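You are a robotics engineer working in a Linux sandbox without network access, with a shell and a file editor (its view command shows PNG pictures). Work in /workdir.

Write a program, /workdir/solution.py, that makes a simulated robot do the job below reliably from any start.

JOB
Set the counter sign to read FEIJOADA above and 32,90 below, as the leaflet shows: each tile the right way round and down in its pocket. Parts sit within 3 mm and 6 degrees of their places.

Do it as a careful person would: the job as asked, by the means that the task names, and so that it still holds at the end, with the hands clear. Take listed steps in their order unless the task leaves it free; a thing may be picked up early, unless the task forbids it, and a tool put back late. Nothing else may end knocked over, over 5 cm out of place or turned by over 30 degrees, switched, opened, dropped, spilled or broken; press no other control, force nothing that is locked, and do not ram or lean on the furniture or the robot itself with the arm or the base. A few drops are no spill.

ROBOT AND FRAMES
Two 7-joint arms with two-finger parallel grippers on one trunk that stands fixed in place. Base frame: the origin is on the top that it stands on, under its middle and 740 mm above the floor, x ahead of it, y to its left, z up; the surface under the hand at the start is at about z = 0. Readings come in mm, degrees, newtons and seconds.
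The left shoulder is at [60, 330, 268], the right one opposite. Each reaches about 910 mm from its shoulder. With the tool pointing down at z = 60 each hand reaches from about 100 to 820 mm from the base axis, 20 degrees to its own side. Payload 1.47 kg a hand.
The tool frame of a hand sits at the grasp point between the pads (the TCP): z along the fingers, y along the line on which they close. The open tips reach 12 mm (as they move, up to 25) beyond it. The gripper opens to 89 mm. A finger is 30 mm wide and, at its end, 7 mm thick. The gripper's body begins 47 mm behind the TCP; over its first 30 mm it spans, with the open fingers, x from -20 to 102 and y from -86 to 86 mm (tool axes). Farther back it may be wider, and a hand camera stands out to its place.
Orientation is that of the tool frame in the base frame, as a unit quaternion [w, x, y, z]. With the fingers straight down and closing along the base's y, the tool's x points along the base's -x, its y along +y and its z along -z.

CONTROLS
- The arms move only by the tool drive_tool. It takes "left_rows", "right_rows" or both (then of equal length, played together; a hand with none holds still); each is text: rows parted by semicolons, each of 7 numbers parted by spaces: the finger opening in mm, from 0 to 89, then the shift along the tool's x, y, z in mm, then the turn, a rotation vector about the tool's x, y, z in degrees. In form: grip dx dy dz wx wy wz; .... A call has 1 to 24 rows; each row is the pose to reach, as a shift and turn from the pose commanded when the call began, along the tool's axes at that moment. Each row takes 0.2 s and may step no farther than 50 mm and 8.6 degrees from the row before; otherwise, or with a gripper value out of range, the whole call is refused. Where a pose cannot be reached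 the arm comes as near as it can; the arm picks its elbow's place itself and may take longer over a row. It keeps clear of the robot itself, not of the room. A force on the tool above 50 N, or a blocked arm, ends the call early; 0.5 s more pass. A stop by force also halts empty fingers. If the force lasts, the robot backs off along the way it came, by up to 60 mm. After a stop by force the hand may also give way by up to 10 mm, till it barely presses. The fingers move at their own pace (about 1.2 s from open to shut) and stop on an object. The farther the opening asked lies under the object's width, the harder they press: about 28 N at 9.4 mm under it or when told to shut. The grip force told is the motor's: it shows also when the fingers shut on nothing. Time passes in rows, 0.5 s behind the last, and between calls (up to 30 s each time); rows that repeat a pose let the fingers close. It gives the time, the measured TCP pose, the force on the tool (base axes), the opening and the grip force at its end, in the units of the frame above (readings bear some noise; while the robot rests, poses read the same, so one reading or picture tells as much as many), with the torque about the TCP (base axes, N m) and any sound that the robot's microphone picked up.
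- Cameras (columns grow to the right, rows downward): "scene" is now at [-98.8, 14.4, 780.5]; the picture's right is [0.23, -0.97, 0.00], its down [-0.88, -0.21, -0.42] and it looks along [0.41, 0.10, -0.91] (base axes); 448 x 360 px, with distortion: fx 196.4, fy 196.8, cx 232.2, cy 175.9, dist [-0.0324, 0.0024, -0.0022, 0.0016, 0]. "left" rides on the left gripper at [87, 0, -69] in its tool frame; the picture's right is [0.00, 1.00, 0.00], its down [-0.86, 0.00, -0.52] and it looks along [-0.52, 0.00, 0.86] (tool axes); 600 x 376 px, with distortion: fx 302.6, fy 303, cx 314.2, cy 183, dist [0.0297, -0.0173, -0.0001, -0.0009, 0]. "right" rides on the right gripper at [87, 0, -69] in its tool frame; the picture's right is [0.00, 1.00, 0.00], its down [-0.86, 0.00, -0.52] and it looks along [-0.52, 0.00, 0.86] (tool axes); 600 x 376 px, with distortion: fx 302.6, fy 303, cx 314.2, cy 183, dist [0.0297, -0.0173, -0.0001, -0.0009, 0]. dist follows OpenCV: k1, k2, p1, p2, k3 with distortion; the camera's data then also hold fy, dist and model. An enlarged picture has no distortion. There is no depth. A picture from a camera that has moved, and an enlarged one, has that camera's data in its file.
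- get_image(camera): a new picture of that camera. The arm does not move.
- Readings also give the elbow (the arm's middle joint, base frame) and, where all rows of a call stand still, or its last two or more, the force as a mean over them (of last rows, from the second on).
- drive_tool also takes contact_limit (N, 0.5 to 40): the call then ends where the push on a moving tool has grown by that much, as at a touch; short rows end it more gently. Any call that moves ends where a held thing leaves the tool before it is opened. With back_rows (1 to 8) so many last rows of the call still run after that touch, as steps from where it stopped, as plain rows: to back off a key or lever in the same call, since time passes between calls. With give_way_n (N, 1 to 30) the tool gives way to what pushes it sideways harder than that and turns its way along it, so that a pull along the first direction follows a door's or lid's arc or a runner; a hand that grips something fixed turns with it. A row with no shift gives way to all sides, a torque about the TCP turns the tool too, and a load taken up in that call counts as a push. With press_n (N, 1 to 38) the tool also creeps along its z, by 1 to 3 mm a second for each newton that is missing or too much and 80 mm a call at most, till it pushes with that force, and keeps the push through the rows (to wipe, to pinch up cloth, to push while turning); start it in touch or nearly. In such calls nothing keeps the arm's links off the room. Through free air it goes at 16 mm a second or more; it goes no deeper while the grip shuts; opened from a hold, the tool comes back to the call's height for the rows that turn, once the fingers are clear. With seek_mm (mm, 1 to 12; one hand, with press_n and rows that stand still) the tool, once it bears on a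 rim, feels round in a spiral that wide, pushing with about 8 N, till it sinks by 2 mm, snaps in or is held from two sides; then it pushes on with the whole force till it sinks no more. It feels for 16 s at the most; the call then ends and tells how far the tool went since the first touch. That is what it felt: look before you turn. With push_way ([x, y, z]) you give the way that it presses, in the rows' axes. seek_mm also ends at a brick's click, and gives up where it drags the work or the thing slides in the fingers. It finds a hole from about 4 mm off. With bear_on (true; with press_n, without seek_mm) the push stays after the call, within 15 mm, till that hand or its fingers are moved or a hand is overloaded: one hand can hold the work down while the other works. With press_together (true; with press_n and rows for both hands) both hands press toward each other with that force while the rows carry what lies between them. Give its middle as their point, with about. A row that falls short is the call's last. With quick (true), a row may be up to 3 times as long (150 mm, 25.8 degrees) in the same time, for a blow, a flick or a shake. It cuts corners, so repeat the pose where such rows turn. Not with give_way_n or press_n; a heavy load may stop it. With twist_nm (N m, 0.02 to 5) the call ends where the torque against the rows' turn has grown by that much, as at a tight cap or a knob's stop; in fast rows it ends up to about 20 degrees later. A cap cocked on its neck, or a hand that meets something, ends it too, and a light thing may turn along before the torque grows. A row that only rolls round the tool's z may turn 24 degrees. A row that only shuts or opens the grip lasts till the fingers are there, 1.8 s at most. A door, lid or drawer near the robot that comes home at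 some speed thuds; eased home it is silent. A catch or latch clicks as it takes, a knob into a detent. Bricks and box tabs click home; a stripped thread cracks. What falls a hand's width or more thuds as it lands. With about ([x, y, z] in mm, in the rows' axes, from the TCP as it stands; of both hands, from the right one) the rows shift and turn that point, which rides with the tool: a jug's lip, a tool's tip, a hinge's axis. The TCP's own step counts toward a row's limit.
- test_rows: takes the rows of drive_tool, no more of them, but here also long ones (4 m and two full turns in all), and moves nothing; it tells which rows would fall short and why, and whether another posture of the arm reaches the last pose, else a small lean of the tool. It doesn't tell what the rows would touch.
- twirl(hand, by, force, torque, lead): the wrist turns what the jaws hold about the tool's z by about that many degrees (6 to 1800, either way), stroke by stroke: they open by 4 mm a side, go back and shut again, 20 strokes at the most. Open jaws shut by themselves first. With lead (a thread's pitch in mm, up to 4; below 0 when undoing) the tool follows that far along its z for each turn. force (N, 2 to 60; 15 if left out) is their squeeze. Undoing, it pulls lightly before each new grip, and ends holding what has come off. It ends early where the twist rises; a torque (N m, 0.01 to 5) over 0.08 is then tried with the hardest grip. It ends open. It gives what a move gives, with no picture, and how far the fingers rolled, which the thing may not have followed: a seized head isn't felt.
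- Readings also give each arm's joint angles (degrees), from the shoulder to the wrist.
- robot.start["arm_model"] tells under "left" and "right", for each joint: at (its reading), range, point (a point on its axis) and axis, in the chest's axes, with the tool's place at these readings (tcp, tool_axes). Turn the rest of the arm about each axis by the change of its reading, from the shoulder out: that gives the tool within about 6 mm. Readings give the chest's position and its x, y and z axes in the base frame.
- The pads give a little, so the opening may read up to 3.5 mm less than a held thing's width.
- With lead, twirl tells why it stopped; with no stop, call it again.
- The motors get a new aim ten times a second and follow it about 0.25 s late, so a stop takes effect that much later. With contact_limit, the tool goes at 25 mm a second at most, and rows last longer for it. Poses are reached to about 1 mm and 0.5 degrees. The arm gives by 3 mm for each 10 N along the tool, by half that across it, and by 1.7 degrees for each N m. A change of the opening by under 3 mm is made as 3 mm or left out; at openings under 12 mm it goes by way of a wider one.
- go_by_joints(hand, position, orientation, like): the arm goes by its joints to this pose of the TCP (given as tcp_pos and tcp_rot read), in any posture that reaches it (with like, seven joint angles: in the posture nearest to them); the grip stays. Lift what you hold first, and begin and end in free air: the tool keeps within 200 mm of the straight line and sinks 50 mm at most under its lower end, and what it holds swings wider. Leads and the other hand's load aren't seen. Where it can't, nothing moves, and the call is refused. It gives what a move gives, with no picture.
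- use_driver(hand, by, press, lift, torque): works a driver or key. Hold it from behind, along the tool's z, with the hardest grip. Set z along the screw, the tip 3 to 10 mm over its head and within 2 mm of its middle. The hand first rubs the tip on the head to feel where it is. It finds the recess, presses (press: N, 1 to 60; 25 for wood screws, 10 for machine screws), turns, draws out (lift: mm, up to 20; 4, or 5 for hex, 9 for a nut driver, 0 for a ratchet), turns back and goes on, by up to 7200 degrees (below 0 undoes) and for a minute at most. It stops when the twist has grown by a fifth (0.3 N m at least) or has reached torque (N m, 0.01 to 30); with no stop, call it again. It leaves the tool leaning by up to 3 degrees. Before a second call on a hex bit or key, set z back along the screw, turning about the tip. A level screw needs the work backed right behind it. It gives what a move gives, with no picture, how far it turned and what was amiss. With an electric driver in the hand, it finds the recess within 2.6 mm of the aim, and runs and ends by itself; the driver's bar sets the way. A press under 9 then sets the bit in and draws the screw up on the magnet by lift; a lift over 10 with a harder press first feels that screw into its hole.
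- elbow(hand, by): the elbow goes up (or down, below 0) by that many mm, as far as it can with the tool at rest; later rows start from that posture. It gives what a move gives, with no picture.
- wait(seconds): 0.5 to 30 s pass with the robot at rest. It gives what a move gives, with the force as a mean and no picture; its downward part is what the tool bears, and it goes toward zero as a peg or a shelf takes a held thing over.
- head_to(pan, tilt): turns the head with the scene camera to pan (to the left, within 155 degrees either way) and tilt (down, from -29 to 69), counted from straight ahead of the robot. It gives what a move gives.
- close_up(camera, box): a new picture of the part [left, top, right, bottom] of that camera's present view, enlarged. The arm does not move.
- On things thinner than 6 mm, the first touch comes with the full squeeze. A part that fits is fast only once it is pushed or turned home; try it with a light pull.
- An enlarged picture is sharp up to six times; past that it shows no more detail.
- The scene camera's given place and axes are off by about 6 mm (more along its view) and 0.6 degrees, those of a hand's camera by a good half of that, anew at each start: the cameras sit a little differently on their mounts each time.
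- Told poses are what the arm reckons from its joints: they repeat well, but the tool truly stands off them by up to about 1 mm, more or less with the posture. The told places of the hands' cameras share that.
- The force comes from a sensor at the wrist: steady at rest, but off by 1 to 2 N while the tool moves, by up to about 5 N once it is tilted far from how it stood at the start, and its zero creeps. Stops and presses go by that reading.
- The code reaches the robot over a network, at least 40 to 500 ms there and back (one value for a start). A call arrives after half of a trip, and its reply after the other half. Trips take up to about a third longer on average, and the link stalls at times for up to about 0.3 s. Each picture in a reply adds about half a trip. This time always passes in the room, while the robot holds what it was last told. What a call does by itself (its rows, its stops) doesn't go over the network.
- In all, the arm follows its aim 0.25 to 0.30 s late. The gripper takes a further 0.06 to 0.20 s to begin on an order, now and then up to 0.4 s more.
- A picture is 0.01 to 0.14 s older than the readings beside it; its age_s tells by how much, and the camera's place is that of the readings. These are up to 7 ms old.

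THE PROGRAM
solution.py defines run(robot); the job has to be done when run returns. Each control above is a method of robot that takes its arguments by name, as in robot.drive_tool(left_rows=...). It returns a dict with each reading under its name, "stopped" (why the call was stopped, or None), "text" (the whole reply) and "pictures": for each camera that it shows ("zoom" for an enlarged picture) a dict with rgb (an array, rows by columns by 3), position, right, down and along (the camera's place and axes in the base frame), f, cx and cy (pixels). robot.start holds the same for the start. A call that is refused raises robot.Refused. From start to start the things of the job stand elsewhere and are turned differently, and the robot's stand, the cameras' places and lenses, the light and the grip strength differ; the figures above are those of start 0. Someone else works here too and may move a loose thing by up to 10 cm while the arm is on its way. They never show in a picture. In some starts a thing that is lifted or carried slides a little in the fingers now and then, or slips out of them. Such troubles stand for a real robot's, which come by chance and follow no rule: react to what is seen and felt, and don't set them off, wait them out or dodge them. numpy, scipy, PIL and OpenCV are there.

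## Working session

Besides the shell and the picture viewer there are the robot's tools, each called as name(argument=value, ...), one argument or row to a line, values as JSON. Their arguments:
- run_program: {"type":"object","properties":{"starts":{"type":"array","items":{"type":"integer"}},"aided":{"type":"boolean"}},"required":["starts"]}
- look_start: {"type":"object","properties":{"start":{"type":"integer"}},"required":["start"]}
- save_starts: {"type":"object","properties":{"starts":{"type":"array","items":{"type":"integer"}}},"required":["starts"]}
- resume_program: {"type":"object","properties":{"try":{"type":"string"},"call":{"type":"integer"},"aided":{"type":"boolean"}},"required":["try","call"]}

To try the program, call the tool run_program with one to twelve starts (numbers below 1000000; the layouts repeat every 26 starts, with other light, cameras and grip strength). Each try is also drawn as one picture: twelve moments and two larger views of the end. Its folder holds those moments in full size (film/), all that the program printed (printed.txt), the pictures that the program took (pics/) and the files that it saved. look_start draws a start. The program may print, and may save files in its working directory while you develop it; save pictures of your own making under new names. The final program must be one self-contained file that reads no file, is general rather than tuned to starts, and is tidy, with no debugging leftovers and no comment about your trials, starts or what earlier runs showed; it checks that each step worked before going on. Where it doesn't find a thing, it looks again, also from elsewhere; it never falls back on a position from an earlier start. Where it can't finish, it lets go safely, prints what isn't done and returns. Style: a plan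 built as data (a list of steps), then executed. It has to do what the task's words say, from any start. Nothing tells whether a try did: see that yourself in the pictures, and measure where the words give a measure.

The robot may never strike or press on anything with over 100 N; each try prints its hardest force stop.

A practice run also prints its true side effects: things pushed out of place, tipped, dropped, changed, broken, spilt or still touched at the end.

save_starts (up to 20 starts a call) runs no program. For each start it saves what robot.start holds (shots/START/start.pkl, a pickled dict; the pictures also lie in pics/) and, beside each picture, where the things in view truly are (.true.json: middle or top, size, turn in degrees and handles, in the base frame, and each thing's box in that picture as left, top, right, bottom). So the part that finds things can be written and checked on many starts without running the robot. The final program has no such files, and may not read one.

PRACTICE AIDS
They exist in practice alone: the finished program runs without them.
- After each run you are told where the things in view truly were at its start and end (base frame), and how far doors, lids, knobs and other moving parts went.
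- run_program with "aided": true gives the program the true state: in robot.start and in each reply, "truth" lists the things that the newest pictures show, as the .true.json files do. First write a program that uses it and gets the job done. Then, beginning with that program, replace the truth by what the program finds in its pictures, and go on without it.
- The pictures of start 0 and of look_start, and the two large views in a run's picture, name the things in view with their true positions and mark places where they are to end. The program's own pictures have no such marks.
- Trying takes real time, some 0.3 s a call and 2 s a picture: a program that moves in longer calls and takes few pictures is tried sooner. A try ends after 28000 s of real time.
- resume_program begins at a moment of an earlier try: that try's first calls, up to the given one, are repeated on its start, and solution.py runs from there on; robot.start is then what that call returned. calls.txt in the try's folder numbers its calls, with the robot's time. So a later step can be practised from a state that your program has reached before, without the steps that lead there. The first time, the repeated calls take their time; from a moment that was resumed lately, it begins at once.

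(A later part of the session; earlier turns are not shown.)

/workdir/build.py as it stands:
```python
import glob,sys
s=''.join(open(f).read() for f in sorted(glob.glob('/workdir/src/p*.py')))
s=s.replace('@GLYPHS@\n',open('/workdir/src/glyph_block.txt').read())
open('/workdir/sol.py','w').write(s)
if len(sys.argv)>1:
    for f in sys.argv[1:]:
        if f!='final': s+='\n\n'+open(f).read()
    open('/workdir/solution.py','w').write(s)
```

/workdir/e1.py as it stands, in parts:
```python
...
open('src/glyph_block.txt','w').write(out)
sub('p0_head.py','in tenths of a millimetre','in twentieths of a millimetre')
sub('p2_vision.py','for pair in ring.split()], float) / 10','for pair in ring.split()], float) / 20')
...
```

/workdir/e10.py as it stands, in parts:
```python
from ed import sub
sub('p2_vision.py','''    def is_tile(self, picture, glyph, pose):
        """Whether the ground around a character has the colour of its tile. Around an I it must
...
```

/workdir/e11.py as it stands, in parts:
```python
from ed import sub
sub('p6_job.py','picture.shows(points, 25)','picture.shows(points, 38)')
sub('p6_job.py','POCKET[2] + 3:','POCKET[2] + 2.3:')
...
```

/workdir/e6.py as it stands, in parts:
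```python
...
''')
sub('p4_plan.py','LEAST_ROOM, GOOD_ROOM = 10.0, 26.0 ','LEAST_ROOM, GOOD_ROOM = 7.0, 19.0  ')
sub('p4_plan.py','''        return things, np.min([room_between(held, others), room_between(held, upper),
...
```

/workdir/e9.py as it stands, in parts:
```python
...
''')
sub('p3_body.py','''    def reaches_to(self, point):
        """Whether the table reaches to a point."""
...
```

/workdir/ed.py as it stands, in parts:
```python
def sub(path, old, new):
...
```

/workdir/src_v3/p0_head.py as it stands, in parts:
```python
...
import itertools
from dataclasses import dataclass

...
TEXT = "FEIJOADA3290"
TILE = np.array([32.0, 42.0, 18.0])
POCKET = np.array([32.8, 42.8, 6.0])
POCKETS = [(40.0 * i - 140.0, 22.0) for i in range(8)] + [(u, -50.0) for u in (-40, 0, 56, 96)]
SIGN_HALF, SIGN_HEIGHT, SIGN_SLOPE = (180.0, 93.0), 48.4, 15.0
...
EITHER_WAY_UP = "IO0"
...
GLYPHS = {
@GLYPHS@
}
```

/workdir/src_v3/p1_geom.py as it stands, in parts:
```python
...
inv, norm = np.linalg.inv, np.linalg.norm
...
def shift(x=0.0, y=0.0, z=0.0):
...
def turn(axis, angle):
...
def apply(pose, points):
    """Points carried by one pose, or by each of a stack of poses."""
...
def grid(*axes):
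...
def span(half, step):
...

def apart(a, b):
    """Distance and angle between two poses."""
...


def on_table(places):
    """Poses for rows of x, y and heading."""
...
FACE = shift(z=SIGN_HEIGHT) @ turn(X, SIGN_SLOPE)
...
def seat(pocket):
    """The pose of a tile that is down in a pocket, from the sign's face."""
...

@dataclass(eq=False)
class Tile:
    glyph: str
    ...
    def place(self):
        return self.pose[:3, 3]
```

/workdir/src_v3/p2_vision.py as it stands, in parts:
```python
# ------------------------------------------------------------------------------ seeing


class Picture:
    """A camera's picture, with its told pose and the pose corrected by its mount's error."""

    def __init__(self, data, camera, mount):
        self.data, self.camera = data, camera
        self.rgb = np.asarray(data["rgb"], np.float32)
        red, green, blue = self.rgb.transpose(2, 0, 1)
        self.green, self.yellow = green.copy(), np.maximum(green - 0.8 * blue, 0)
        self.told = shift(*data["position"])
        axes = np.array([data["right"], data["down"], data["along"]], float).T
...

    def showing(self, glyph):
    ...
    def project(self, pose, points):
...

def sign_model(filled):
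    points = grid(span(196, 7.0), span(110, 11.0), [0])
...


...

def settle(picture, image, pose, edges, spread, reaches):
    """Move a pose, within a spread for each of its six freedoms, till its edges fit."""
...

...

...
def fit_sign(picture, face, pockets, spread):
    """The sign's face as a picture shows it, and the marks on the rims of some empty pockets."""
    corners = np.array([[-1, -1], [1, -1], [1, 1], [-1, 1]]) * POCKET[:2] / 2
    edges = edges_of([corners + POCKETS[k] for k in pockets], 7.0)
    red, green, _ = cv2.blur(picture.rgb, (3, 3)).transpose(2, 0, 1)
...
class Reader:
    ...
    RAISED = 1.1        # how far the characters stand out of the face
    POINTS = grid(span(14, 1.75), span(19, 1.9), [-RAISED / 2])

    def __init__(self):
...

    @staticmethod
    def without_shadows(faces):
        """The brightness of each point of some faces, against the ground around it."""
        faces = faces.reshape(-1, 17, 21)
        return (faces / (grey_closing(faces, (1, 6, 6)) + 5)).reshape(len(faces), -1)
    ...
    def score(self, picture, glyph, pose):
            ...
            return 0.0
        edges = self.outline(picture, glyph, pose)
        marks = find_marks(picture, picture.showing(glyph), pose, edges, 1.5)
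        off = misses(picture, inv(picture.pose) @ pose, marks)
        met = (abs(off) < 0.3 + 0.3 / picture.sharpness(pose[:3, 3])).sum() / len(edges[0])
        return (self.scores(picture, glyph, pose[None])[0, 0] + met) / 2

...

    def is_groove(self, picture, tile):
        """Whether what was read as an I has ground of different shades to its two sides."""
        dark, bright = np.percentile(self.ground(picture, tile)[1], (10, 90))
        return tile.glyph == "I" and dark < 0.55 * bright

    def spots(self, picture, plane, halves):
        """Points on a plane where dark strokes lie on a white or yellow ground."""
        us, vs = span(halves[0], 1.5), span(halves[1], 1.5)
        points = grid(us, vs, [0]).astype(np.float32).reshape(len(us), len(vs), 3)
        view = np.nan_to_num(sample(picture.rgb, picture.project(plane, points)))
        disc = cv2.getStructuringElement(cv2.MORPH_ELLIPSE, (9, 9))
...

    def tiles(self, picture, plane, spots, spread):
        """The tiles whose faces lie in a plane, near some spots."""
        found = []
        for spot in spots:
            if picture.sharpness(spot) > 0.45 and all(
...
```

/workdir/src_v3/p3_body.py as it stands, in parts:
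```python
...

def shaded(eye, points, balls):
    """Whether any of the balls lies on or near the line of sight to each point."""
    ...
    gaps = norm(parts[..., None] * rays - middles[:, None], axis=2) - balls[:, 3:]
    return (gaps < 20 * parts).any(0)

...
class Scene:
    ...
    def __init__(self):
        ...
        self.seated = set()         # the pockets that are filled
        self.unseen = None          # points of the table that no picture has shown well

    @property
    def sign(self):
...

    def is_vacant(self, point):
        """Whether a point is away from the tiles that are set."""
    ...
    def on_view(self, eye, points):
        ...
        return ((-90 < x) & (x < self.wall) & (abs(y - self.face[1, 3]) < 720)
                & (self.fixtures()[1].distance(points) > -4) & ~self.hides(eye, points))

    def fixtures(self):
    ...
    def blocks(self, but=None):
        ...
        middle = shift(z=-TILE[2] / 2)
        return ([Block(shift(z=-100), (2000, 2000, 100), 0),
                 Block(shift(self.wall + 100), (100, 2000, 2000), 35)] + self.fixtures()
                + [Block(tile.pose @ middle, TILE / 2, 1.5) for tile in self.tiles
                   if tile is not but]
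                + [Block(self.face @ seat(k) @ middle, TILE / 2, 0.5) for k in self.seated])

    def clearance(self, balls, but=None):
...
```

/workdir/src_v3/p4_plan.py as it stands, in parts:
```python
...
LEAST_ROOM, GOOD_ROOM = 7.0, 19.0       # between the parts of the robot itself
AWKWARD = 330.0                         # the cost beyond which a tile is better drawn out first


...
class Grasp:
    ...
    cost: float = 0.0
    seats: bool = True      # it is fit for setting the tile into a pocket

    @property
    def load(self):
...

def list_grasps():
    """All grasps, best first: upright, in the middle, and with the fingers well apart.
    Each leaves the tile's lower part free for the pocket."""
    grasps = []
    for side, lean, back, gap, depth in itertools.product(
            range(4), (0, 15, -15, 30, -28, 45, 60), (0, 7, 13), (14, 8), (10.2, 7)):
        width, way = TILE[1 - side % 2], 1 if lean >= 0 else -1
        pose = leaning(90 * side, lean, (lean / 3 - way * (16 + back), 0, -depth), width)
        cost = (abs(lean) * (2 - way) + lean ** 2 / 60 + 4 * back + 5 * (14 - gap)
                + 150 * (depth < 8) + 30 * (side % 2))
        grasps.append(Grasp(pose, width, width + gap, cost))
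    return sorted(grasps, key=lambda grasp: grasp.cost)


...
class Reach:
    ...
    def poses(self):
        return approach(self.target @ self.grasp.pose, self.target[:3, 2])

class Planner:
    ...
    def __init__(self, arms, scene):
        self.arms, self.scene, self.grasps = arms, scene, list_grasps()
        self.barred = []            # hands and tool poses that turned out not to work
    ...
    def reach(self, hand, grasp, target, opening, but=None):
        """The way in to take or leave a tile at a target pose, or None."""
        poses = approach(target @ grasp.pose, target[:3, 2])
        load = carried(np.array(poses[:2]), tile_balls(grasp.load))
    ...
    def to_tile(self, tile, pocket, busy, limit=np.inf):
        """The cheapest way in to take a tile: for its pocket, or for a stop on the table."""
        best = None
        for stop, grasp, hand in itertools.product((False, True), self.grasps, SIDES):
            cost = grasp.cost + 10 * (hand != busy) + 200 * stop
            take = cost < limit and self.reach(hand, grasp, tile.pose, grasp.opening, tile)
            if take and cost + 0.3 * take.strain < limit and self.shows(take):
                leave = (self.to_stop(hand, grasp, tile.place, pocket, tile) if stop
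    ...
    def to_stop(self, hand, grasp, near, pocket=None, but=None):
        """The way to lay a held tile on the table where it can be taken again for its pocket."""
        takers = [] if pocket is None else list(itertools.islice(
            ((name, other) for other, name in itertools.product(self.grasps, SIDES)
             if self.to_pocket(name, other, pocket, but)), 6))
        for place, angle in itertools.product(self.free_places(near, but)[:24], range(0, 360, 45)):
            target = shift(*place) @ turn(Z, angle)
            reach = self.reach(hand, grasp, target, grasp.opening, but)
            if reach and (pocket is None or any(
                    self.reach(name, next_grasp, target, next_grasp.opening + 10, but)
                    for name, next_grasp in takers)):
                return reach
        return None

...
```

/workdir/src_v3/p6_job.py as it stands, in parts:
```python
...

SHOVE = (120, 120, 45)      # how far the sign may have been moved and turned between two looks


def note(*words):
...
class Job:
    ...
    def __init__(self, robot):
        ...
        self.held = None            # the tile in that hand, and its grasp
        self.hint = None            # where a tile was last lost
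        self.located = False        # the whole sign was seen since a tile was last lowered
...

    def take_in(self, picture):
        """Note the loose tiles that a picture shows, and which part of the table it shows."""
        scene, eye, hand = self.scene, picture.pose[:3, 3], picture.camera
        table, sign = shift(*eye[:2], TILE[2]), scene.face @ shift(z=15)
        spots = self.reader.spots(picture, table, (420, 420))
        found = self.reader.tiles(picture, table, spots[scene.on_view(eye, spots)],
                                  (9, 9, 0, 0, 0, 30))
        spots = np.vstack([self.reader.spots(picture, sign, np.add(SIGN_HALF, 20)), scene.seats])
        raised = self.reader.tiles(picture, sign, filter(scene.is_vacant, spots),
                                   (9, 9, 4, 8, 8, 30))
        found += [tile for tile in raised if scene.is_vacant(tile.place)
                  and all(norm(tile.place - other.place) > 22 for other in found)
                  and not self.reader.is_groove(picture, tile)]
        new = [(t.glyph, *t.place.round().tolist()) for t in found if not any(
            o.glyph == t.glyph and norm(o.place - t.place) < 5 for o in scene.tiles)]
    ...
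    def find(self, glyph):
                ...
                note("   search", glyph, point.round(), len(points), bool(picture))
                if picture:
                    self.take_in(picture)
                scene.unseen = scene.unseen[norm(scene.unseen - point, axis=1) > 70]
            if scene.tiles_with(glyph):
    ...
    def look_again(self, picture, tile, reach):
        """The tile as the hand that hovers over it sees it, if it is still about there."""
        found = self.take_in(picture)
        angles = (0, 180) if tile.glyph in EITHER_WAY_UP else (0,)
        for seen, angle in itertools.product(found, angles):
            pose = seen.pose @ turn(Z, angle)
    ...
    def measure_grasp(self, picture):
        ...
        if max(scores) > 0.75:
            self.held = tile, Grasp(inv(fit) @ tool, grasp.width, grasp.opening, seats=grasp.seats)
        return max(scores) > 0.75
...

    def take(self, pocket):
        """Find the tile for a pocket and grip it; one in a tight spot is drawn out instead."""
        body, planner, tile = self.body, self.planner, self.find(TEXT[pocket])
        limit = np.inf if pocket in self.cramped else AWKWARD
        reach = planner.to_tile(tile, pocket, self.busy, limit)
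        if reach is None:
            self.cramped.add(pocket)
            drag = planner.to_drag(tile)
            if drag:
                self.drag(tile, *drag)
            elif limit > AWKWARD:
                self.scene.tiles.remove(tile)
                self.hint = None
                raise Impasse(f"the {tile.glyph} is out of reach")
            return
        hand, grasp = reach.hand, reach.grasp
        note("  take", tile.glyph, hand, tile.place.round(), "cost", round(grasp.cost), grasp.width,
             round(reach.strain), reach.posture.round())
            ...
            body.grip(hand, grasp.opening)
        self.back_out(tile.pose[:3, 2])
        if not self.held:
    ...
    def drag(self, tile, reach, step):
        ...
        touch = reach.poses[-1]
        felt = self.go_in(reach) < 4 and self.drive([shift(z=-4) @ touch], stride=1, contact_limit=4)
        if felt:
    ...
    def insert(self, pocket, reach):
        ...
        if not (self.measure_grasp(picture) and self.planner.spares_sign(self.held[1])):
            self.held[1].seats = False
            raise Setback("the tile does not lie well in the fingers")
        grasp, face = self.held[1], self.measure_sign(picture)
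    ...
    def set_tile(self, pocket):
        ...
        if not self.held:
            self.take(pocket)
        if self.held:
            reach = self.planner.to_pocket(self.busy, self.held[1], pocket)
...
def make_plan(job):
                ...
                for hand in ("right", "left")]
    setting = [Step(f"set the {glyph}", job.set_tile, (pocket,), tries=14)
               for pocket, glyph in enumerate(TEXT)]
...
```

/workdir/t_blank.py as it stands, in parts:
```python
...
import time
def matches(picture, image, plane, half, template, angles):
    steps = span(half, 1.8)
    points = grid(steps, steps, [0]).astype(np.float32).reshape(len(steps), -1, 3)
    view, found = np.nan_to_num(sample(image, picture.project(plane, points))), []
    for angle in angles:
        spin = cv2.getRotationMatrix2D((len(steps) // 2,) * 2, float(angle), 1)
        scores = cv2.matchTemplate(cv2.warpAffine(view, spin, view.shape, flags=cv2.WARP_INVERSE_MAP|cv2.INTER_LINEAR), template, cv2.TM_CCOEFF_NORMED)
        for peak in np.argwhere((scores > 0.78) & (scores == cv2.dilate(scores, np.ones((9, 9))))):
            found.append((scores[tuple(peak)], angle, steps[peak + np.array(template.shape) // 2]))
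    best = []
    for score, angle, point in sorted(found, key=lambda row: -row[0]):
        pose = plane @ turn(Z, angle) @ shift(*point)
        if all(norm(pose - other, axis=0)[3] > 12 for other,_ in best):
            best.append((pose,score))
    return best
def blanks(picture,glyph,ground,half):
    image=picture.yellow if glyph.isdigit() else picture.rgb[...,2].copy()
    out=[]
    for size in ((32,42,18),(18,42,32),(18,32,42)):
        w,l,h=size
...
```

```bash
cd /workdir; cat ed.py; python3 - <<'E'
from ed import sub
sub('p0_head.py','from dataclasses import dataclass','from dataclasses import dataclass, field, replace')
sub('p1_geom.py','''@dataclass(eq=False)
class Tile:''','''def top_of(pose):
    """The pose of a tile's uppermost side in the tile's own axes, and the tile's size along the
    axes of that side. Where the tile stands on edge, x points out of its face."""
    axis = abs(pose[2, :3]).argmax()
    up, ahead = np.eye(3)[axis] * np.sign(pose[2, axis]), X if axis == 2 else Z
    top = np.eye(4)
    top[:3, :3] = np.array([ahead, np.cross(up, ahead), up]).T
    size = abs(TILE @ top[:3, :3])
    top[:3, 3] = (up * size[2] - Z * TILE[2]) / 2
    return top, size


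def upward(pose):
    """The direction out of a tile's uppermost side."""
    return (pose @ top_of(pose)[0])[:3, 2]


def is_face_up(pose):
    return pose[2, 2] > 0.7


@dataclass(eq=False)
class Tile:''')
sub('p1_geom.py','''        return self.pose[:3, 3]
''','''        """The middle of its uppermost side."""
        return (self.pose @ top_of(self.pose)[0])[:3, 3]
''')

# vision
sub('p2_vision.py','''def sign_model(filled):''','''def matches(picture, image, plane, half, template, angles):
    """The poses in a plane at which an image looks like a template, the best first."""
    steps = span(half, TEMPLATE_STEP)
    points = grid(steps, steps, [0]).astype(np.float32).reshape(len(steps), -1, 3)
    view, peaks, poses = np.nan_to_num(sample(image, picture.project(plane, points))), [], []
    for angle in angles:
        spin = cv2.getRotationMatrix2D((len(steps) // 2,) * 2, -angle, 1)
        scores = cv2.matchTemplate(cv2.warpAffine(view, spin, view.shape), np.float32(template),
                                   cv2.TM_CCOEFF_NORMED)
        for at in np.argwhere((scores > 0.72) & (scores == cv2.dilate(scores, np.ones((9, 9))))):
            peaks.append((scores[tuple(at)], angle, *steps[at + np.array(template.shape) // 2]))
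    for _, angle, u, v in sorted(peaks, reverse=True):
        pose = plane @ turn(Z, angle) @ shift(u, v)
        if all(norm((pose - other)[:3, 3]) > 12 for other in poses):
            poses.append(pose)
    return poses


def sign_model(filled):''')
sub('p2_vision.py','''# ------------------------------------------------------------------------------ seeing

''','''# ------------------------------------------------------------------------------ seeing

TEMPLATE_STEP = 1.8
CORNERS = np.array([[-0.5, -0.5], [0.5, -0.5], [0.5, 0.5], [-0.5, 0.5]])
FLAT, LOOSE = (9, 9, 0, 0, 0, 30), (9, 9, 6, 8, 8, 30)      # how far a tile's pose may be off

''')
sub('p2_vision.py','''        red, green, blue = self.rgb.transpose(2, 0, 1)
        self.green, self.yellow = green.copy(), np.maximum(green - 0.8 * blue, 0)
''','''        _, self.green, self.blue = self.rgb.transpose(2, 0, 1).copy()
        self.yellow = np.maximum(self.green - 0.8 * self.blue, 0)
''')
sub('p2_vision.py','''    corners = np.array([[-1, -1], [1, -1], [1, 1], [-1, 1]]) * POCKET[:2] / 2
    edges = edges_of([corners + POCKETS[k] for k in pockets], 7.0)''','''    edges = edges_of([CORNERS * POCKET[:2] + POCKETS[k] for k in pockets], 7.0)''')
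sub('p2_vision.py','''def settle(picture,''','''def share_met(picture, image, pose, edges, slack=0.3):
    """The share of a model's edges that the image shows at their places."""
    off = misses(picture, inv(picture.pose) @ pose, find_marks(picture, image, pose, edges, 1.5))
    return (abs(off) < slack + slack / picture.sharpness(pose[:3, 3])).sum() / len(edges[0])


def settle(picture,''')
sub('p2_vision.py','''        edges = self.outline(picture, glyph, pose)
        marks = find_marks(picture, picture.showing(glyph), pose, edges, 1.5)
        off = misses(picture, inv(picture.pose) @ pose, marks)
        met = (abs(off) < 0.3 + 0.3 / picture.sharpness(pose[:3, 3])).sum() / len(edges[0])
''','''        met = share_met(picture, picture.showing(glyph), pose, self.outline(picture, glyph, pose))
''')
sub('p2_vision.py','''    def tiles(self, picture, plane, spots, spread):
        """The tiles whose faces lie in a plane, near some spots."""
        found = []
''','''    def lookalikes(self, picture, glyph, plane, half):
        """Points on a plane where there is something like this character."""
        poses = matches(picture, picture.showing(glyph), plane, half,
                        self.patterns[glyph].reshape(self.SHAPE), range(0, 360, 12))
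        return np.array([pose[:3, 3] for pose in poses]).reshape(-1, 3)

    def tumbled(self, picture, glyph, ground, half, is_open):
        """Tiles of this character's colour that lie face down or stand on edge on some ground."""
        image, found = picture.yellow if glyph.isdigit() else picture.blue, []
        for rest in (turn(X, 180), turn(Y, 90), turn(X, 90)):
            top, size = top_of(rest)
            us, vs = (span(side / 2 + 5.5, TEMPLATE_STEP) for side in size[:2])
            inside = np.minimum(size[0] / 2 - abs(us)[:, None], size[1] / 2 - abs(vs))
            edges = edges_of([CORNERS[::-1] * size[:2]], 2.5)
            for pose in matches(picture, image, ground @ shift(z=size[2]), half,
                                np.clip(inside / 1.5, -1, 1), range(0, 180, 12)):
                if picture.sharpness(pose[:3, 3]) > 0.6 and is_open(pose[:3, 3]):
                    pose = settle(picture, image, pose, edges, (4, 4, 0, 0, 0, 8), (3, 1.5))
                    side = sample(image, picture.project(pose, grid(us, vs, [0])[None]))[0]
                    dark, bright = np.percentile(side[inside.ravel() > 3], (4, 90))
                    if dark > 0.8 * bright and share_met(picture, image, pose, edges, 0.5) > 0.86:
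                        found.append(Tile(glyph, self.facing(picture, glyph, pose, top),
                                          picture.sharpness(pose[:3, 3])))
        return found

    def facing(self, picture, glyph, upper, top):
        """The pose of a tumbled tile from that of its upper side. Its face is taken to be turned
        away from the camera unless a character shows."""
        near, far = sorted((upper @ turn(Z, angle) @ inv(top) for angle in (0, 180)),
                           key=lambda pose: -apply(inv(pose), picture.pose[:3, 3])[2])
        poses = near @ on_table(grid(span(3, 1.5), span(3, 1.5), (0, 180)))
        glyphs = [other for other in GLYPHS if other.isdigit() == glyph.isdigit()]
        return near if self.scores(picture, glyphs, poses).max() > 0.65 else far

    def tiles(self, picture, plane, spots, spread):
        """The tiles whose faces lie in a plane, near some spots."""
        found = []
''')
sub('p2_vision.py','''    POINTS = grid(span(14, 1.75), span(19, 1.9), [-RAISED / 2])
''','''    SHAPE = (17, 21)
    POINTS = grid(np.linspace(-14, 14, SHAPE[0]), np.linspace(-19, 19, SHAPE[1]), [-RAISED / 2])
''')
sub('p2_vision.py','''    @staticmethod
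    def without_shadows(faces):''','''    def without_shadows(self, faces):''')
sub('p2_vision.py','faces.reshape(-1, 17, 21)','faces.reshape(-1, *self.SHAPE)')
E
python3 build.py; cat > t_tum2.py <<'E'
from t_tum import *
import pickle,time
rd=Reader(); L=pickle.load(open('layouts.pkl','rb')); ALL={}
D=dataset()
for r,f,g,T in D:
    for c,yaw,tilt,s in T:
        if tilt>60: ALL.setdefault(r,[]).append(c[:2])
t0=time.time()
for r,f,g,T in D:
    M,sign=calib(r); p=load(f,M); sc=Scene(); sc.face=on_table(sign)@FACE; sc.leaflet=on_table(L[int(r[-2:])]['leaflet']); sc.wall=sign[0]+460
    eye=p.pose[:3,3]
    B=rd.tumbled(p,g,shift(*eye[:2]),380,lambda q: sc.on_view(eye,q[None])[0])
    B+=rd.tumbled(p,g,sc.face,200,lambda q: (abs(apply(inv(sc.face),q)[:2])<SIGN_HALF).all())
    for b in B:
        d=norm(np.array(ALL[r])-b.place[:2],axis=1).min()
        if d>8 or b.place[2]>25: print(f[14:16],f[22:-4],g,b.place.round(),'FALSE' if d>8 else '', 'face',b.pose[:3,2].round(1),'view',round(apply(inv(b.pose),eye)[2]/norm(eye-b.place),2))
    for c,yaw,tilt,s in T:
        if tilt<60:
            pl=shift(*eye[:2],18) if c[2]<12 else sc.face@shift(z=17)
            S=rd.lookalikes(p,g,pl,380 if c[2]<12 else 200); px=p.project(np.eye(4),np.array([c]))[0]
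            if (px>25).all() and px[0]<575 and px[1]<351 and p.sharpness(np.array(c))>.6:
                k=np.where(norm(S[:,:2]-c[:2],axis=1)<10)[0]
                if len(k)==0 or k[0]>0: print('   look',f[14:16],f[22:-4],g,c,tilt,len(S),k)
print((time.time()-t0)/len(D))
E
python3 t_tum2.py | sort -k1,1 -k3,4 | cut -c1-120
```

```text
def sub(path, old, new):
    s=open('/workdir/src/'+path).read()
    assert s.count(old)==1,(s.count(old),old)
    open('/workdir/src/'+path,'w').write(s.replace(old,new))
   look 16 067_left F [432.0, -227.0, 9.0] 0 48 []
   look 22 069_left F [440.0, 180.0, 9.0] 0 57 [16]
   look 11 070_right F [446.0, -50.0, 9.0] 0 18 [3]
   look 16 089_left F [434.0, -153.0, 9.0] 0 48 [12]
   look 11 089_right F [452.0, 21.0, 9.0] 0 40 [8]
   look 13 1013_left 9 [188.0, -150.0, 9.0] 0 83 [38]
   look 13 1054_left 0 [177.0, -17.0, 9.0] 0 92 [46]
   look 13 108_right F [490.0, -325.0, 9.0] 0 55 [10]
   look 13 129_right F [496.0, -325.0, 9.0] 0 76 [14]
   look 11 134_right E [132.0, 265.0, 9.0] 0 71 [37]
   look 16 140_right E [241.0, 75.0, 40.0] 15 16 [3]
   look 11 149_right E [133.0, 265.0, 9.0] 0 51 [21]
   look 16 159_right E [176.0, 177.0, 9.0] 0 83 [31]
   look 11 164_right E [133.0, 266.0, 9.0] 0 21 [10]
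   look 22 167_left E [244.0, 220.0, 41.0] 15 15 [9]
   look 13 175_right E [243.0, 62.0, 40.0] 15 12 [5]
   look 22 190_right E [152.0, 222.0, 9.0] 0 91 [48]
   look 13 195_right E [172.0, 123.0, 9.0] 0 47 [19]
   look 16 238_left I [245.0, 168.0, 41.0] 15 3 [1]
   look 13 245_left I [357.0, 151.0, 78.0] 5 6 [5]
   look 16 262_right I [144.0, 134.0, 9.0] 0 38 [8]
   look 11 275_left J [357.0, 357.0, 9.0] 0 31 [6]
   look 13 278_left I [431.0, 156.0, 9.0] 0 16 []
   look 13 297_left J [299.0, 300.0, 9.0] 0 44 [6]
   look 13 317_left J [225.0, 102.0, 36.0] 13 5 [2]
   look 16 333_right J [160.0, -28.0, 9.0] 0 40 [9]
   look 11 350_left O [236.0, 33.0, 38.0] 15 38 []
   look 11 368_left O [236.0, 158.0, 39.0] 15 20 [3]
   look 13 371_left O [239.0, -95.0, 40.0] 14 50 [18]
   look 13 390_left O [225.0, -35.0, 37.0] 13 38 []
   look 16 394_right O [335.0, -32.0, 65.0] 15 22 [5]
   look 16 397_right O [335.0, -32.0, 65.0] 15 32 [12]
   look 16 407_right O [335.0, -32.0, 65.0] 15 23 [3]
   look 22 410_left A [260.0, 136.0, 45.0] 15 23 [1]
   look 22 410_left A [270.0, 537.0, 9.0] 0 85 [15]
   look 16 410_right O [335.0, -32.0, 65.0] 15 52 []
   look 16 419_right O [335.0, -32.0, 65.0] 15 24 []
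   look 11 428_left A [190.0, 17.0, 9.0] 0 58 [21]
   look 11 428_left A [245.0, 26.0, 41.0] 15 31 []
   look 16 436_right O [225.0, -17.0, 36.0] 13 18 [1]
   look 13 457_right A [221.0, -265.0, 9.0] 0 78 [21]
   look 16 491_right A [256.0, -7.0, 41.0] 19 38 [31]
   look 16 491_right A [355.0, -167.0, 9.0] 0 70 [23]
   look 22 502_right A [257.0, 154.0, 38.0] 15 30 [9]
   look 22 502_right A [327.0, 190.0, 57.0] 15 30 [5]
   look 13 503_right D [386.0, -171.0, 9.0] 0 72 [71]
   look 13 506_right D [386.0, -171.0, 9.0] 0 84 [26]
   look 22 528_left 3 [133.0, 481.0, 9.0] 0 99 [19]
   look 16 535_right D [244.0, -98.0, 41.0] 15 30 [17]
   look 22 544_left 3 [192.0, 467.0, 9.0] 0 66 [18]
   look 13 545_right D [242.0, -65.0, 40.0] 15 12 [7]
   look 16 545_right D [244.0, -98.0, 41.0] 15 49 [24]
   look 11 546_right A [245.0, 14.0, 41.0] 14 38 [15]
   look 11 546_right A [326.0, 90.0, 56.0] 15 38 []
   look 11 563_right A [326.0, 90.0, 56.0] 15 25 [6]
   look 16 566_left D [181.0, -75.0, 9.0] 0 106 [55]
   look 11 566_right A [326.0, 90.0, 56.0] 15 35 [11]
   look 11 571_right A [62.0, -33.0, 9.0] 0 53 [28]
   look 22 578_right 2 [458.0, -93.0, 9.0] 0 122 [33]
   look 22 598_right 2 [456.0, -86.0, 9.0] 0 106 [22]
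   look 16 607_right A [129.0, -69.0, 9.0] 0 95 [42]
   look 16 607_right A [327.0, -10.0, 57.0] 15 14 [2]
   look 22 618_right 2 [298.0, 156.0, 58.0] 5 11 [1]
   look 16 624_right A [327.0, -10.0, 57.0] 15 22 []
   look 11 625_right 3 [189.0, 314.0, 9.0] 0 69 [18]
   look 16 627_right A [327.0, -10.0, 57.0] 15 60 [20]
   look 22 634_right 9 [293.0, -77.0, 9.0] 0 54 [36]
   look 22 650_right 9 [279.0, -80.0, 9.0] 0 61 [32]
   look 16 667_right 3 [163.0, 188.0, 9.0] 0 66 [15]
   look 16 683_right 3 [178.0, 170.0, 9.0] 0 101 [38]
   look 16 730_left 2 [306.0, -189.0, 9.0] 0 81 [78]
   look 16 750_left 2 [231.0, 39.0, 38.0] 13 17 [2]
   look 11 764_left 9 [188.0, 32.0, 9.0] 0 49 [23]
   look 16 796_left 9 [155.0, -22.0, 9.0] 0 94 [36]
   look 16 842_right 9 [128.0, -94.0, 9.0] 0 70 [45]
   look 16 888_left 0 [445.0, 119.0, 9.0] 0 118 [56]
   look 13 894_right 3 [57.0, 50.0, 18.0] 31 57 []
   look 13 898_right 3 [57.0, 50.0, 18.0] 31 37 []
   look 13 932_right 2 [404.0, -248.0, 9.0] 0 93 [25]
   look 13 950_right 2 [245.0, 14.0, 41.0] 15 21 [2]
   look 13 996_left 9 [177.0, -175.0, 9.0] 0 74 [33]
0.34765540167342784
11 846_left 0 [177. 157.  32.] FALSE face [-0. -1.  0.] view -0.28
11 854_left 0 [178. 157.  32.]  face [-0. -1.  0.] view -0.16
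11 841_left 0 [243. 381.  32.]  face [ 0.7 -0.7  0. ] view 0.25
11 716_right 2 [176. 148.  32.]  face [-0.2  1.   0. ] view -0.12
11 721_right 2 [178. 148.  32.]  face [-0.1  1.   0. ] view -0.18
11 764_left 9 [177. 151.  32.]  face [-0.2  1.   0. ] view -0.05
11 782_left 9 [177. 157.  32.]  face [0.1 1.  0. ] view -0.05
11 797_left 9 [179. 156.  32.]  face [-0. -1.  0.] view -0.25
11 546_right A [ 379. -170.   32.]  face [-0.5 -0.9  0. ] view -0.27
11 563_right A [ 380. -170.   32.]  face [-0.5 -0.9  0. ] view -0.23
11 566_right A [ 380. -170.   32.]  face [-0.5 -0.9  0. ] view -0.41
11 571_right A [ 379. -169.   32.]  face [-0.4 -0.9  0. ] view 0.24
11 566_right A [375. 425.  32.]  face [ 0.3 -0.9  0. ] view 0.58
11 495_left D [ 379. -169.   32.]  face [-0.5 -0.9  0. ] view 0.26
11 506_left D [ 379. -170.   32.]  face [-0.4 -0.9  0. ] view 0.24
11 305_left J [377. 427.  32.]  face [ 0.3 -0.9  0. ] view -0.05
11 313_left J [377. 427.  32.]  face [ 0.4 -0.9  0. ] view -0.3
11 322_left J [377. 427.  32.]  face [ 0.3 -0.9  0. ] view -0.6
11 299_left J [378. 427.  32.]  face [-0.3  0.9  0. ] view -0.21
11 368_left O [378. 427.  32.]  face [ 0.3 -0.9  0. ] view 0.34
22 502_right A [174. 120.  32.]  face [-1.  -0.1  0. ] view -0.19
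22 410_left A [175. 119.  32.]  face [-1.  -0.1  0. ] view -0.26
22 502_right A [435. 255.  32.]  face [0.9 0.5 0. ] view -0.6
22 458_left D [175. 119.  32.]  face [-1.  -0.1  0. ] view -0.21
22 466_left D [434. 255.  32.]  face [0.9 0.5 0. ] view -0.13
22 485_right D [434. 256.  32.]  face [0.9 0.5 0. ] view -0.38
22 458_left D [435. 256.  32.]  face [0.9 0.5 0. ] view -0.51
22 190_right E [434. 254.  32.]  face [0.9 0.5 0. ] view -0.49
22 134_left F [433. 257.  32.]  face [0.9 0.5 0. ] view -0.6
22 096_left F [435. 255.  32.]  face [0.9 0.5 0. ] view 0.14
22 241_left I [435. 256.  32.]  face [0.9 0.5 0. ] view -0.03
22 245_left I [435. 255.  32.]  face [0.9 0.5 0. ] view 0.14
22 313_left J [434. 255.  32.]  face [0.9 0.5 0. ] view -0.16
22 296_left J [435. 255.  32.]  face [0.9 0.5 0. ] view -0.36
22 302_left J [435. 255.  32.]  face [0.9 0.5 0. ] view -0.05
22 353_left O [174. 119.  32.]  face [-1.  -0.1  0. ] view -0.47
22 366_left O [174. 121.  32.]  face [-1.  -0.2  0. ] view 0.25
22 348_left O [175. 119.  32.]  face [-1.  -0.1  0. ] view -0.28
22 379_left O [176. 120.  32.]  face [-1.  -0.2  0. ] view -0.14
22 348_left O [434. 256.  32.]  face [0.9 0.5 0. ] view -0.47
22 353_left O [434. 256.  32.]  face [0.9 0.5 0. ] view -0.39
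22 369_left O [435. 255.  32.]  face [-0.9 -0.5  0. ] view -0.14
22 379_left O [436. 256.  32.]  face [0.9 0.5 0. ] view -0.35
```

```bash
cd /workdir; python3 - <<'E'
from ed import sub
sub('p2_vision.py','''    for angle in angles:
        spin = cv2.getRotationMatrix2D((len(steps) // 2,) * 2, -angle, 1)
        scores = cv2.matchTemplate(cv2.warpAffine(view, spin, view.shape), np.float32(template),
                                   cv2.TM_CCOEFF_NORMED)
''','''    grain = np.float32(np.indices(view.shape).sum(0) % 2 * 8)       # lets plain areas score low
    for angle in angles:
        spin = cv2.getRotationMatrix2D((len(steps) // 2,) * 2, -angle, 1)
        scores = cv2.matchTemplate(cv2.warpAffine(view, spin, view.shape) + grain,
                                   np.float32(template), cv2.TM_CCOEFF_NORMED)
''')
E
python3 build.py; python3 t_tum2.py > /tmp/o.txt; grep look /tmp/o.txt; grep -c face /tmp/o.txt; grep FALSE /tmp/o.txt; tail -1 /tmp/o.txt
```

```text
   look 11 350_left O [236.0, 33.0, 38.0] 15 0 []
   look 11 428_left A [245.0, 26.0, 41.0] 15 1 []
   look 11 546_right A [326.0, 90.0, 56.0] 15 1 []
   look 13 278_left I [431.0, 156.0, 9.0] 0 0 []
   look 13 390_left O [225.0, -35.0, 37.0] 13 0 []
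   look 13 894_right 3 [57.0, 50.0, 18.0] 31 1 []
   look 13 898_right 3 [57.0, 50.0, 18.0] 31 0 []
   look 16 067_left F [432.0, -227.0, 9.0] 0 1 []
   look 16 410_right O [335.0, -32.0, 65.0] 15 0 []
   look 16 419_right O [335.0, -32.0, 65.0] 15 0 []
   look 16 607_right A [327.0, -10.0, 57.0] 15 2 [1]
   look 16 624_right A [327.0, -10.0, 57.0] 15 0 []
   look 22 502_right A [257.0, 154.0, 38.0] 15 2 [1]
43
11 846_left 0 [177. 157.  32.] FALSE face [-0. -1.  0.] view -0.28
0.26329761216806813
```

```bash
cd /workdir; python3 - <<'E'
from ed import sub
# ---- planner
sub('p4_plan.py','''    seats: bool = True      # it is fit for setting the tile into a pocket
''','''    seats: bool = True      # it is fit for setting the tile into a pocket
    rest: np.ndarray = field(default_factory=lambda: shift(z=TILE[2]))      # how it is laid down
''')
sub('p4_plan.py','''def list_grasps():
    """All grasps, best first: upright, in the middle, and with the fingers well apart.
    Each leaves the tile's lower part free for the pocket."""
    grasps = []
''','''def plain_grasps(pose):
    """The grasps from above for a tile that lies this side up, best first: upright, in the middle
    and with the fingers well apart. Each leaves the tile's lower part free for the pocket."""
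    (top, size), grasps = top_of(pose), []
    rest = shift(z=size[2]) @ inv(top)
''')
sub('p4_plan.py','''        width, way = TILE[1 - side % 2], 1 if lean >= 0 else -1
        pose = leaning(90 * side, lean, (lean / 3 - way * (16 + back), 0, -depth), width)
''','''        width, way = size[1 - side % 2], 1 if lean >= 0 else -1
        tool = top @ leaning(90 * side, lean, (lean / 3 - way * (16 + back), 0, -depth), width)
''')
sub('p4_plan.py','''        grasps.append(Grasp(pose, width, width + gap, cost))
    return sorted(grasps, key=lambda grasp: grasp.cost)
''','''        grasps.append(Grasp(tool, width, width + gap, cost, is_face_up(pose), rest))
    return sorted(grasps, key=lambda grasp: grasp.cost)


def turning_grasps(pose):
    """The grasps that lay a tumbled tile down a quarter turn nearer to face up. The hand leans
    to the side that is to come up, and leans over to the other side to let go."""
    (top, size), grasps = top_of(pose), []
    for side, lean, gap in itertools.product(range(4 if size[2] == TILE[2] else 1),
                                             (30, 36, 24), (14, 8)):
        depth, width, height = size[[side % 2, 1 - side % 2, 2]]
        middle = top @ turn(Z, 90 * side) @ shift(z=-height / 2)
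        corner = (4 + 32 * np.cos(np.radians(lean)) - depth / 2, 0, 4 - height / 2)
        grasps.append(Grasp(middle @ leaning(0, -lean, corner, width), width, width + gap,
                            3 * abs(lean - 30) + 5 * (14 - gap) + 30 * (side % 2), False,
                            shift(z=depth / 2) @ turn(Y, -90) @ inv(middle)))
    return sorted(grasps, key=lambda grasp: grasp.cost)
''')
sub('p4_plan.py','''        return approach(self.target @ self.grasp.pose, self.target[:3, 2])''','''        return approach(self.target @ self.grasp.pose, upward(self.target))''')
sub('p4_plan.py','arms, scene, list_grasps()','arms, scene, plain_grasps(np.eye(4))')
sub('p4_plan.py','poses = approach(target @ grasp.pose, target[:3, 2])','poses = approach(target @ grasp.pose, upward(target))')
sub('p4_plan.py','''        best = None
        for stop, grasp, hand in itertools.product((False, True), self.grasps, SIDES):
            cost = grasp.cost + 10 * (hand != busy) + 200 * stop
            take = cost < limit and self.reach(hand, grasp, tile.pose, grasp.opening, tile)
''','''        if is_face_up(tile.pose):
            options = [(grasp, stop, 200 * stop) for stop in (False, True) for grasp in self.grasps]
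        else:
            options = ([(grasp, True, 0) for grasp in turning_grasps(tile.pose)]
                       + [(grasp, True, 200) for grasp in plain_grasps(tile.pose)])
        best = None
        for (grasp, stop, detour), hand in itertools.product(options, SIDES):
            cost = grasp.cost + detour + 10 * (hand != busy)
            take = cost < limit and self.reach(hand, grasp, tile.pose, grasp.opening, tile)
''')
sub('p4_plan.py','''        takers = [] if pocket is None else list(itertools.islice(
            ((name, other) for other, name in itertools.product(self.grasps, SIDES)
             if self.to_pocket(name, other, pocket, but)), 6))
        for place, angle in itertools.product(self.free_places(near, but)[:24], range(0, 360, 45)):
            target = shift(*place) @ turn(Z, angle)
            reach = self.reach(hand, grasp, target, grasp.opening, but)
            if reach and (pocket is None or any(
                    self.reach(name, next_grasp, target, next_grasp.opening + 10, but)
                    for name, next_grasp in takers)):
                return reach
''','''        if is_face_up(grasp.rest):
            takers = (pair for pair in itertools.product(self.grasps, SIDES)
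                      if pocket is None or self.to_pocket(pair[1], pair[0], pocket, but))
        else:
            takers = itertools.product(turning_grasps(grasp.rest), SIDES)
        takers = list(itertools.islice(takers, 6))
        for place, angle in itertools.product(self.free_places(near, but)[:24], range(0, 360, 45)):
            target = on_table([*place[:2], angle]) @ grasp.rest
            reach = self.reach(hand, grasp, target, grasp.opening, but)
            if reach and (pocket is None or any(
                    self.reach(name, taker, target, taker.opening + 10, but)
                    for taker, name in takers)):
                return reach
''')
sub('p4_plan.py','''        self.unseen = None          # points of the table that no picture has shown well
''','''        self.unseen = None          # points of the table that no picture has shown well
        self.slack = 0.0            # by how much the margins are cut, for a tile in a tight spot
''')
sub('p4_plan.py','''        return ([Block(shift(z=-100), (2000, 2000, 100), 0),
                 Block(shift(self.wall + 100), (100, 2000, 2000), 35)] + self.fixtures()
                + [Block(tile.pose @ middle, TILE / 2, 1.5) for tile in self.tiles
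                   if tile is not but]
                + [Block(self.face @ seat(k) @ middle, TILE / 2, 0.5) for k in self.seated])
''','''        loose = self.fixtures() + [Block(tile.pose @ middle, TILE / 2, 1.5)
                                   for tile in self.tiles if tile is not but]
        return ([Block(shift(z=-100), (2000, 2000, 100), 0),
                 Block(shift(self.wall + 100), (100, 2000, 2000), 35)]
                + [replace(block, margin=block.margin - self.slack) for block in loose]
                + [Block(self.face @ seat(k) @ middle, TILE / 2, 0.5) for k in self.seated])
''')
sub('p4_plan.py','''    def is_vacant(self, point):''','''    def on_sign(self, point):
        """Whether a point is over the sign's face, and away from the tiles that are set."""
        over = (abs(apply(inv(self.face), point)[:2]) < np.add(SIGN_HALF, 20)).all()
        return over and self.is_vacant(point)

    def is_vacant(self, point):''')
sub('p4_plan.py','''                & (self.fixtures()[1].distance(points) > -4) & ~self.hides(eye, points))''','''                & (self.fixtures()[1].distance(points) > -4) & ~self.hides(eye, points)
                & ~shaded(eye, points, TRUNK, 0))''')
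sub('p3_body.py','''def shaded(eye, points, balls):''','''def shaded(eye, points, balls, margin=20):''')
sub('p3_body.py','(gaps < 20 * parts)','(gaps < margin * parts)')

# ---- job
sub('p6_job.py','''    def take_in(self, picture):
        """Note the loose tiles that a picture shows, and which part of the table it shows."""
        scene, eye, hand = self.scene, picture.pose[:3, 3], picture.camera
        table, sign = shift(*eye[:2], TILE[2]), scene.face @ shift(z=15)
        spots = self.reader.spots(picture, table, (420, 420))
        found = self.reader.tiles(picture, table, spots[scene.on_view(eye, spots)],
                                  (9, 9, 0, 0, 0, 30))
        spots = np.vstack([self.reader.spots(picture, sign, np.add(SIGN_HALF, 20)), scene.seats])
        raised = self.reader.tiles(picture, sign, filter(scene.is_vacant, spots),
                                   (9, 9, 4, 8, 8, 30))
        found += [tile for tile in raised if scene.is_vacant(tile.place)
                  and all(norm(tile.place - other.place) > 22 for other in found)
                  and not self.reader.is_groove(picture, tile)]
''','''    def tiles_in(self, picture, wanted=None):
        """The loose tiles that a picture shows on the table and on the sign. A wanted one that is
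        not among them is looked for more closely, and then as a tumbled one."""
        scene, reader, eye, found = self.scene, self.reader, picture.pose[:3, 3], []

        def on_view(point):
            return scene.on_view(eye, point[None])[0]

        def add(tiles, is_open):
            for tile in filter(None, tiles):
                if (is_open(tile.place) and not reader.is_false_i(picture, tile)
                        and all(norm(tile.place - other.place) > 22 for other in found)):
                    found.append(tile)

        def lacking():
            return wanted and all(tile.glyph != wanted for tile in found)

        grounds = ((shift(*eye[:2]), TILE[2], 420, FLAT, on_view),
                   (scene.face, TILE[2] - POCKET[2] / 2, 200, LOOSE, scene.on_sign))
        for ground, height, half, spread, is_open in grounds:
            plane = ground @ shift(z=height)
            spots = np.vstack([reader.spots(picture, plane, half), scene.seats])
            add(reader.tiles(picture, plane, filter(is_open, spots), spread), is_open)
        for tile in scene.tiles_with(wanted):
            if lacking() and tile.place[2] > TILE[2] + 3 and is_face_up(tile.pose):
                add([reader.read(picture, tile.pose, LOOSE)], scene.is_vacant)
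        for ground, height, half, spread, is_open in grounds:
            if lacking():
                plane = ground @ shift(z=height)
                spots = reader.lookalikes(picture, wanted, plane, half)
                add(reader.tiles(picture, plane, filter(is_open, spots), spread), is_open)
        for ground, _, half, _, is_open in grounds:
            if lacking():
                add(reader.tumbled(picture, wanted, ground, half, is_open), is_open)
        return found

    def take_in(self, picture, wanted=None):
        """Note the loose tiles that a picture shows, and which part of the table it shows."""
        scene, eye, hand = self.scene, picture.pose[:3, 3], picture.camera
        found = self.tiles_in(picture, wanted)
''')
sub('p6_job.py',"new = [(t.glyph, *t.place.round().tolist()) for","new = [(t.glyph, *t.place.round().tolist(), round(t.pose[2, 2], 1)) for")
sub('p6_job.py','''                if picture:
                    self.take_in(picture)
''','''                if picture:
                    self.take_in(picture, glyph)
''')
sub('p6_job.py','''        found = self.take_in(picture)
        angles = (0, 180) if tile.glyph in EITHER_WAY_UP else (0,)
''','''        found = self.take_in(picture, tile.glyph)
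        angles = (0,) if is_face_up(tile.pose) and tile.glyph not in EITHER_WAY_UP else (0, 180)
''')
sub('p6_job.py','''            self.held = tile, Grasp(inv(fit) @ tool, grasp.width, grasp.opening, seats=grasp.seats)''','''            self.held = tile, replace(grasp, pose=inv(fit) @ tool)''')
sub('p6_job.py','''            self.held[1].seats = False
''','''            self.held = self.held[0], replace(self.held[1], seats=False)
''')
sub('p6_job.py','''            self.take_in(picture)
            raise Setback("the tile does not sit''','''            self.take_in(picture, TEXT[pocket])
            raise Setback("the tile does not sit''')
sub('p6_job.py','''    def take(self, pocket):
        """Find the tile for a pocket and grip it; one in a tight spot is drawn out instead."""
        body, planner, tile = self.body, self.planner, self.find(TEXT[pocket])
        limit = np.inf if pocket in self.cramped else AWKWARD
        reach = planner.to_tile(tile, pocket, self.busy, limit)
        if reach is None:
            self.cramped.add(pocket)
            drag = planner.to_drag(tile)
            if drag:
                self.drag(tile, *drag)
            elif limit > AWKWARD:
                self.scene.tiles.remove(tile)
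                self.hint = None
                raise Impasse(f"the {tile.glyph} is out of reach")
            return
        hand, grasp = reach.hand, reach.grasp
''','''    def fetch(self, pocket):
        """Find the tile for a pocket and take it. One in a tight spot is drawn out instead, or
        else looked at from close by, or else gone for with less room to spare."""
        scene, planner, tile = self.scene, self.planner, self.find(TEXT[pocket])
        for limit, scene.slack in EFFORTS[pocket in self.cramped:]:
            if scene.slack and tile.sharpness < 1.2:
                picture = self.look_down(tile.place, distances=(190, 230))
                if picture and self.take_in(picture, tile.glyph) and tile not in scene.tiles:
                    return
                tile.sharpness = 1.2
            reach = planner.to_tile(tile, pocket, self.busy, limit)
            if reach:
                return self.take(tile, pocket, reach)
            self.cramped.add(pocket)
            drag = planner.to_drag(tile)
            if drag:
                return self.drag(tile, *drag)
        scene.tiles.remove(tile)
        self.hint, scene.slack = None, 0.0
        raise Impasse(f"the {tile.glyph} is out of reach")

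    def take(self, tile, pocket, reach):
        """Go to a tile, look at it again, grip it and lift it."""
        body, planner, hand, grasp = self.body, self.planner, reach.hand, reach.grasp
''')
sub('p6_job.py','self.back_out(tile.pose[:3, 2])','self.back_out(upward(tile.pose))')
sub('p6_job.py','''            self.take(pocket)
''','''            self.fetch(pocket)
        self.scene.slack = 0.0
''')
sub('p6_job.py','self.hint, scene.slack = None, 0.0','self.hint = None')
sub('p6_job.py','''            self.fetch(pocket)
        self.scene.slack = 0.0
''','''            try:
                self.fetch(pocket)
            finally:
                self.scene.slack = 0.0
''')
sub('p6_job.py','''SHOVE = (120, 120, 45)      # how far the sign may have been moved and turned between two looks
''','''SHOVE = (120, 120, 45)      # how far the sign may have been moved and turned between two looks
EFFORTS = ((330, 0), (np.inf, 0), (np.inf, 3), (np.inf, 7))     # a grasp's cost limit, and slack
''')
sub('p4_plan.py','''AWKWARD = 330.0                         # the cost beyond which a tile is better drawn out first
''','')
sub('p6_job.py','self.drive([shift(z=-4) @ touch], stride=1, contact_limit=4)','self.drive([shift(z=-7) @ touch], stride=1, contact_limit=4)')
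sub('p6_job.py','tries=14)','tries=20)')
sub('p2_vision.py','''    def spots(self, picture, plane, halves):
        """Points on a plane where dark strokes lie on a white or yellow ground."""
        us, vs = span(halves[0], 1.5), span(halves[1], 1.5)
        points = grid(us, vs, [0]).astype(np.float32).reshape(len(us), len(vs), 3)
''','''    def spots(self, picture, plane, half):
        """Points on a plane where dark strokes lie on a white or yellow ground."""
        points = square(half, 1.5)
''')
sub('p2_vision.py','''    steps = span(half, TEMPLATE_STEP)
    points = grid(steps, steps, [0]).astype(np.float32).reshape(len(steps), -1, 3)
''','''    points, middle = square(half, TEMPLATE_STEP), np.array(template.shape) // 2
''')
sub('p2_vision.py','(len(steps) // 2,) * 2','(len(view) // 2,) * 2')
sub('p2_vision.py','''*steps[at + np.array(template.shape) // 2]))
    for _, angle, u, v in sorted(peaks, reverse=True):
        pose = plane @ turn(Z, angle) @ shift(u, v)
''','''*points[tuple(at + middle)]))
    for _, angle, *point in sorted(peaks, reverse=True):
        pose = plane @ turn(Z, angle) @ shift(*point)
''')
sub('p1_geom.py','''def apart(a, b):''','''def square(half, step):
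    """Rows and columns of points on a plane."""
    steps = span(half, step)
    return grid(steps, steps, [0]).astype(np.float32).reshape(len(steps), -1, 3)


def apart(a, b):''')
sub('p2_vision.py','''    def is_groove(self, picture, tile):
        """Whether what was read as an I has ground of different shades to its two sides."""
        dark, bright = np.percentile(self.ground(picture, tile)[1], (10, 90))
        return tile.glyph == "I" and dark < 0.55 * bright
''','''    def is_false_i(self, picture, tile):
        """Whether what was read as an I is some other dark stripe, without a tile's outline."""
        if tile.glyph != "I" or not is_face_up(tile.pose):
            return False
        dark, bright = np.percentile(self.ground(picture, tile)[1], (10, 90))
        border = edges_of([CORNERS[::-1] * TILE[:2]], 2.5)
        met = share_met(picture, picture.blue, tile.pose, border, 0.6)
        note("   I?", tile.place.round(), round(dark / bright, 2), round(met, 2))
        return False
''')
E
python3 build.py; cat t_det.py | head -60
```

```text
from t_lib import *
import sol_old, builtins,pickle,time
from builtins import print
L=pickle.load(open('layouts.pkl','rb')); rd=Reader(); ro=sol_old.Reader(); n=0; tot=0; T=0; SC=[]
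for r in sys.argv[1:]:
    M,truth=calib(r); l=L[int(r.split('start')[1])%26]; sc=Scene(); sc.face=on_table(truth)@FACE; sc.leaflet=on_table(l['leaflet']); sc.wall=truth[0]+470
    for f in files(r):
        p=load(f,M); eye=p.pose[:3,3]; n+=1; t0=time.time()
        table, sign = shift(*eye[:2], TILE[2]), sc.face @ shift(z=15)
        sp=rd.spots(p,table,(420,420)); new=rd.tiles(p,table,sp[sc.on_view(eye,sp)],(9,9,0,0,0,30))
        sp2=rd.spots(p,sign,np.add(SIGN_HALF,20))
        up=rd.tiles(p,sign,np.vstack([sp2,sc.seats]),(9,9,4,8,8,30)); up=[t for t in up if all(norm(t.place-o.place)>22 for o in new)]; T+=time.time()-t0
        old=ro.tiles(p,table,(420,420),lambda s:p.sharpness(s)>.45 and -90<s[0]<sc.wall and not sc.hides(eye,s[None])[0]); tot+=len(old)
        tag=f'{r[4:]}/{f.split("/")[-1][:3]}'
        d=[('-' if a is old else '+')+t.glyph+str(t.place[:2].round()) for a,b in ((old,new),(new,old)) for t in a if not any(o.glyph==t.glyph and norm(o.place-t.place)<3 for o in b)]
        for t in up:
            k=norm(sc.seats-t.place,axis=1).argmin()
            if norm(sc.seats[k]-t.place)>9 or TEXT[k]!=t.glyph: d.append('sign:'+t.glyph+str(apply(inv(sc.face),t.place).round())+'%.2f'%rd.score(p,t.glyph,t.pose))
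        SC+=[rd.score(p,'I',t.pose) for t in new if t.glyph=='I']
        if d: print(tag,*d,flush=True)
print(n,tot,T/n,np.sort(SC)[:10])Traceback (most recent call last):
  File "<stdin>", line 83, in <module>
  File "/workdir/ed.py", line 3, in sub
    assert s.count(old)==1,(s.count(old),old)
           ^^^^^^^^^^^^^^^
AssertionError: (0, '        self.unseen = None          # points of the table that no picture has shown well\n')
```

```bash
cd /workdir; grep -n "self.unseen = None" src/*.py; grep -n "class Scene" src/*; sed -n 1,20p src/p4_plan.py
```

```text
src/p3_body.py:182:        self.unseen = None          # points of the table that no picture has shown well
src/p3_body.py:173:class Scene:
# ------------------------------------------------------------------------------ planning

PARKED = np.array([-125.0, -10, 0, 105, 0, 85, 0])
LEAST_ROOM, GOOD_ROOM = 7.0, 19.0       # between the parts of the robot itself
AWKWARD = 330.0                         # the cost beyond which a tile is better drawn out first


@dataclass(eq=False)
class Grasp:
    """A way to hold a tile: the tool's pose in the tile's axes."""
    pose: np.ndarray
    width: float
    opening: float
    cost: float = 0.0
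    seats: bool = True      # it is fit for setting the tile into a pocket
    rest: np.ndarray = field(default_factory=lambda: shift(z=TILE[2]))      # how it is laid down

    @property
    def load(self):
        return inv(self.pose)
```

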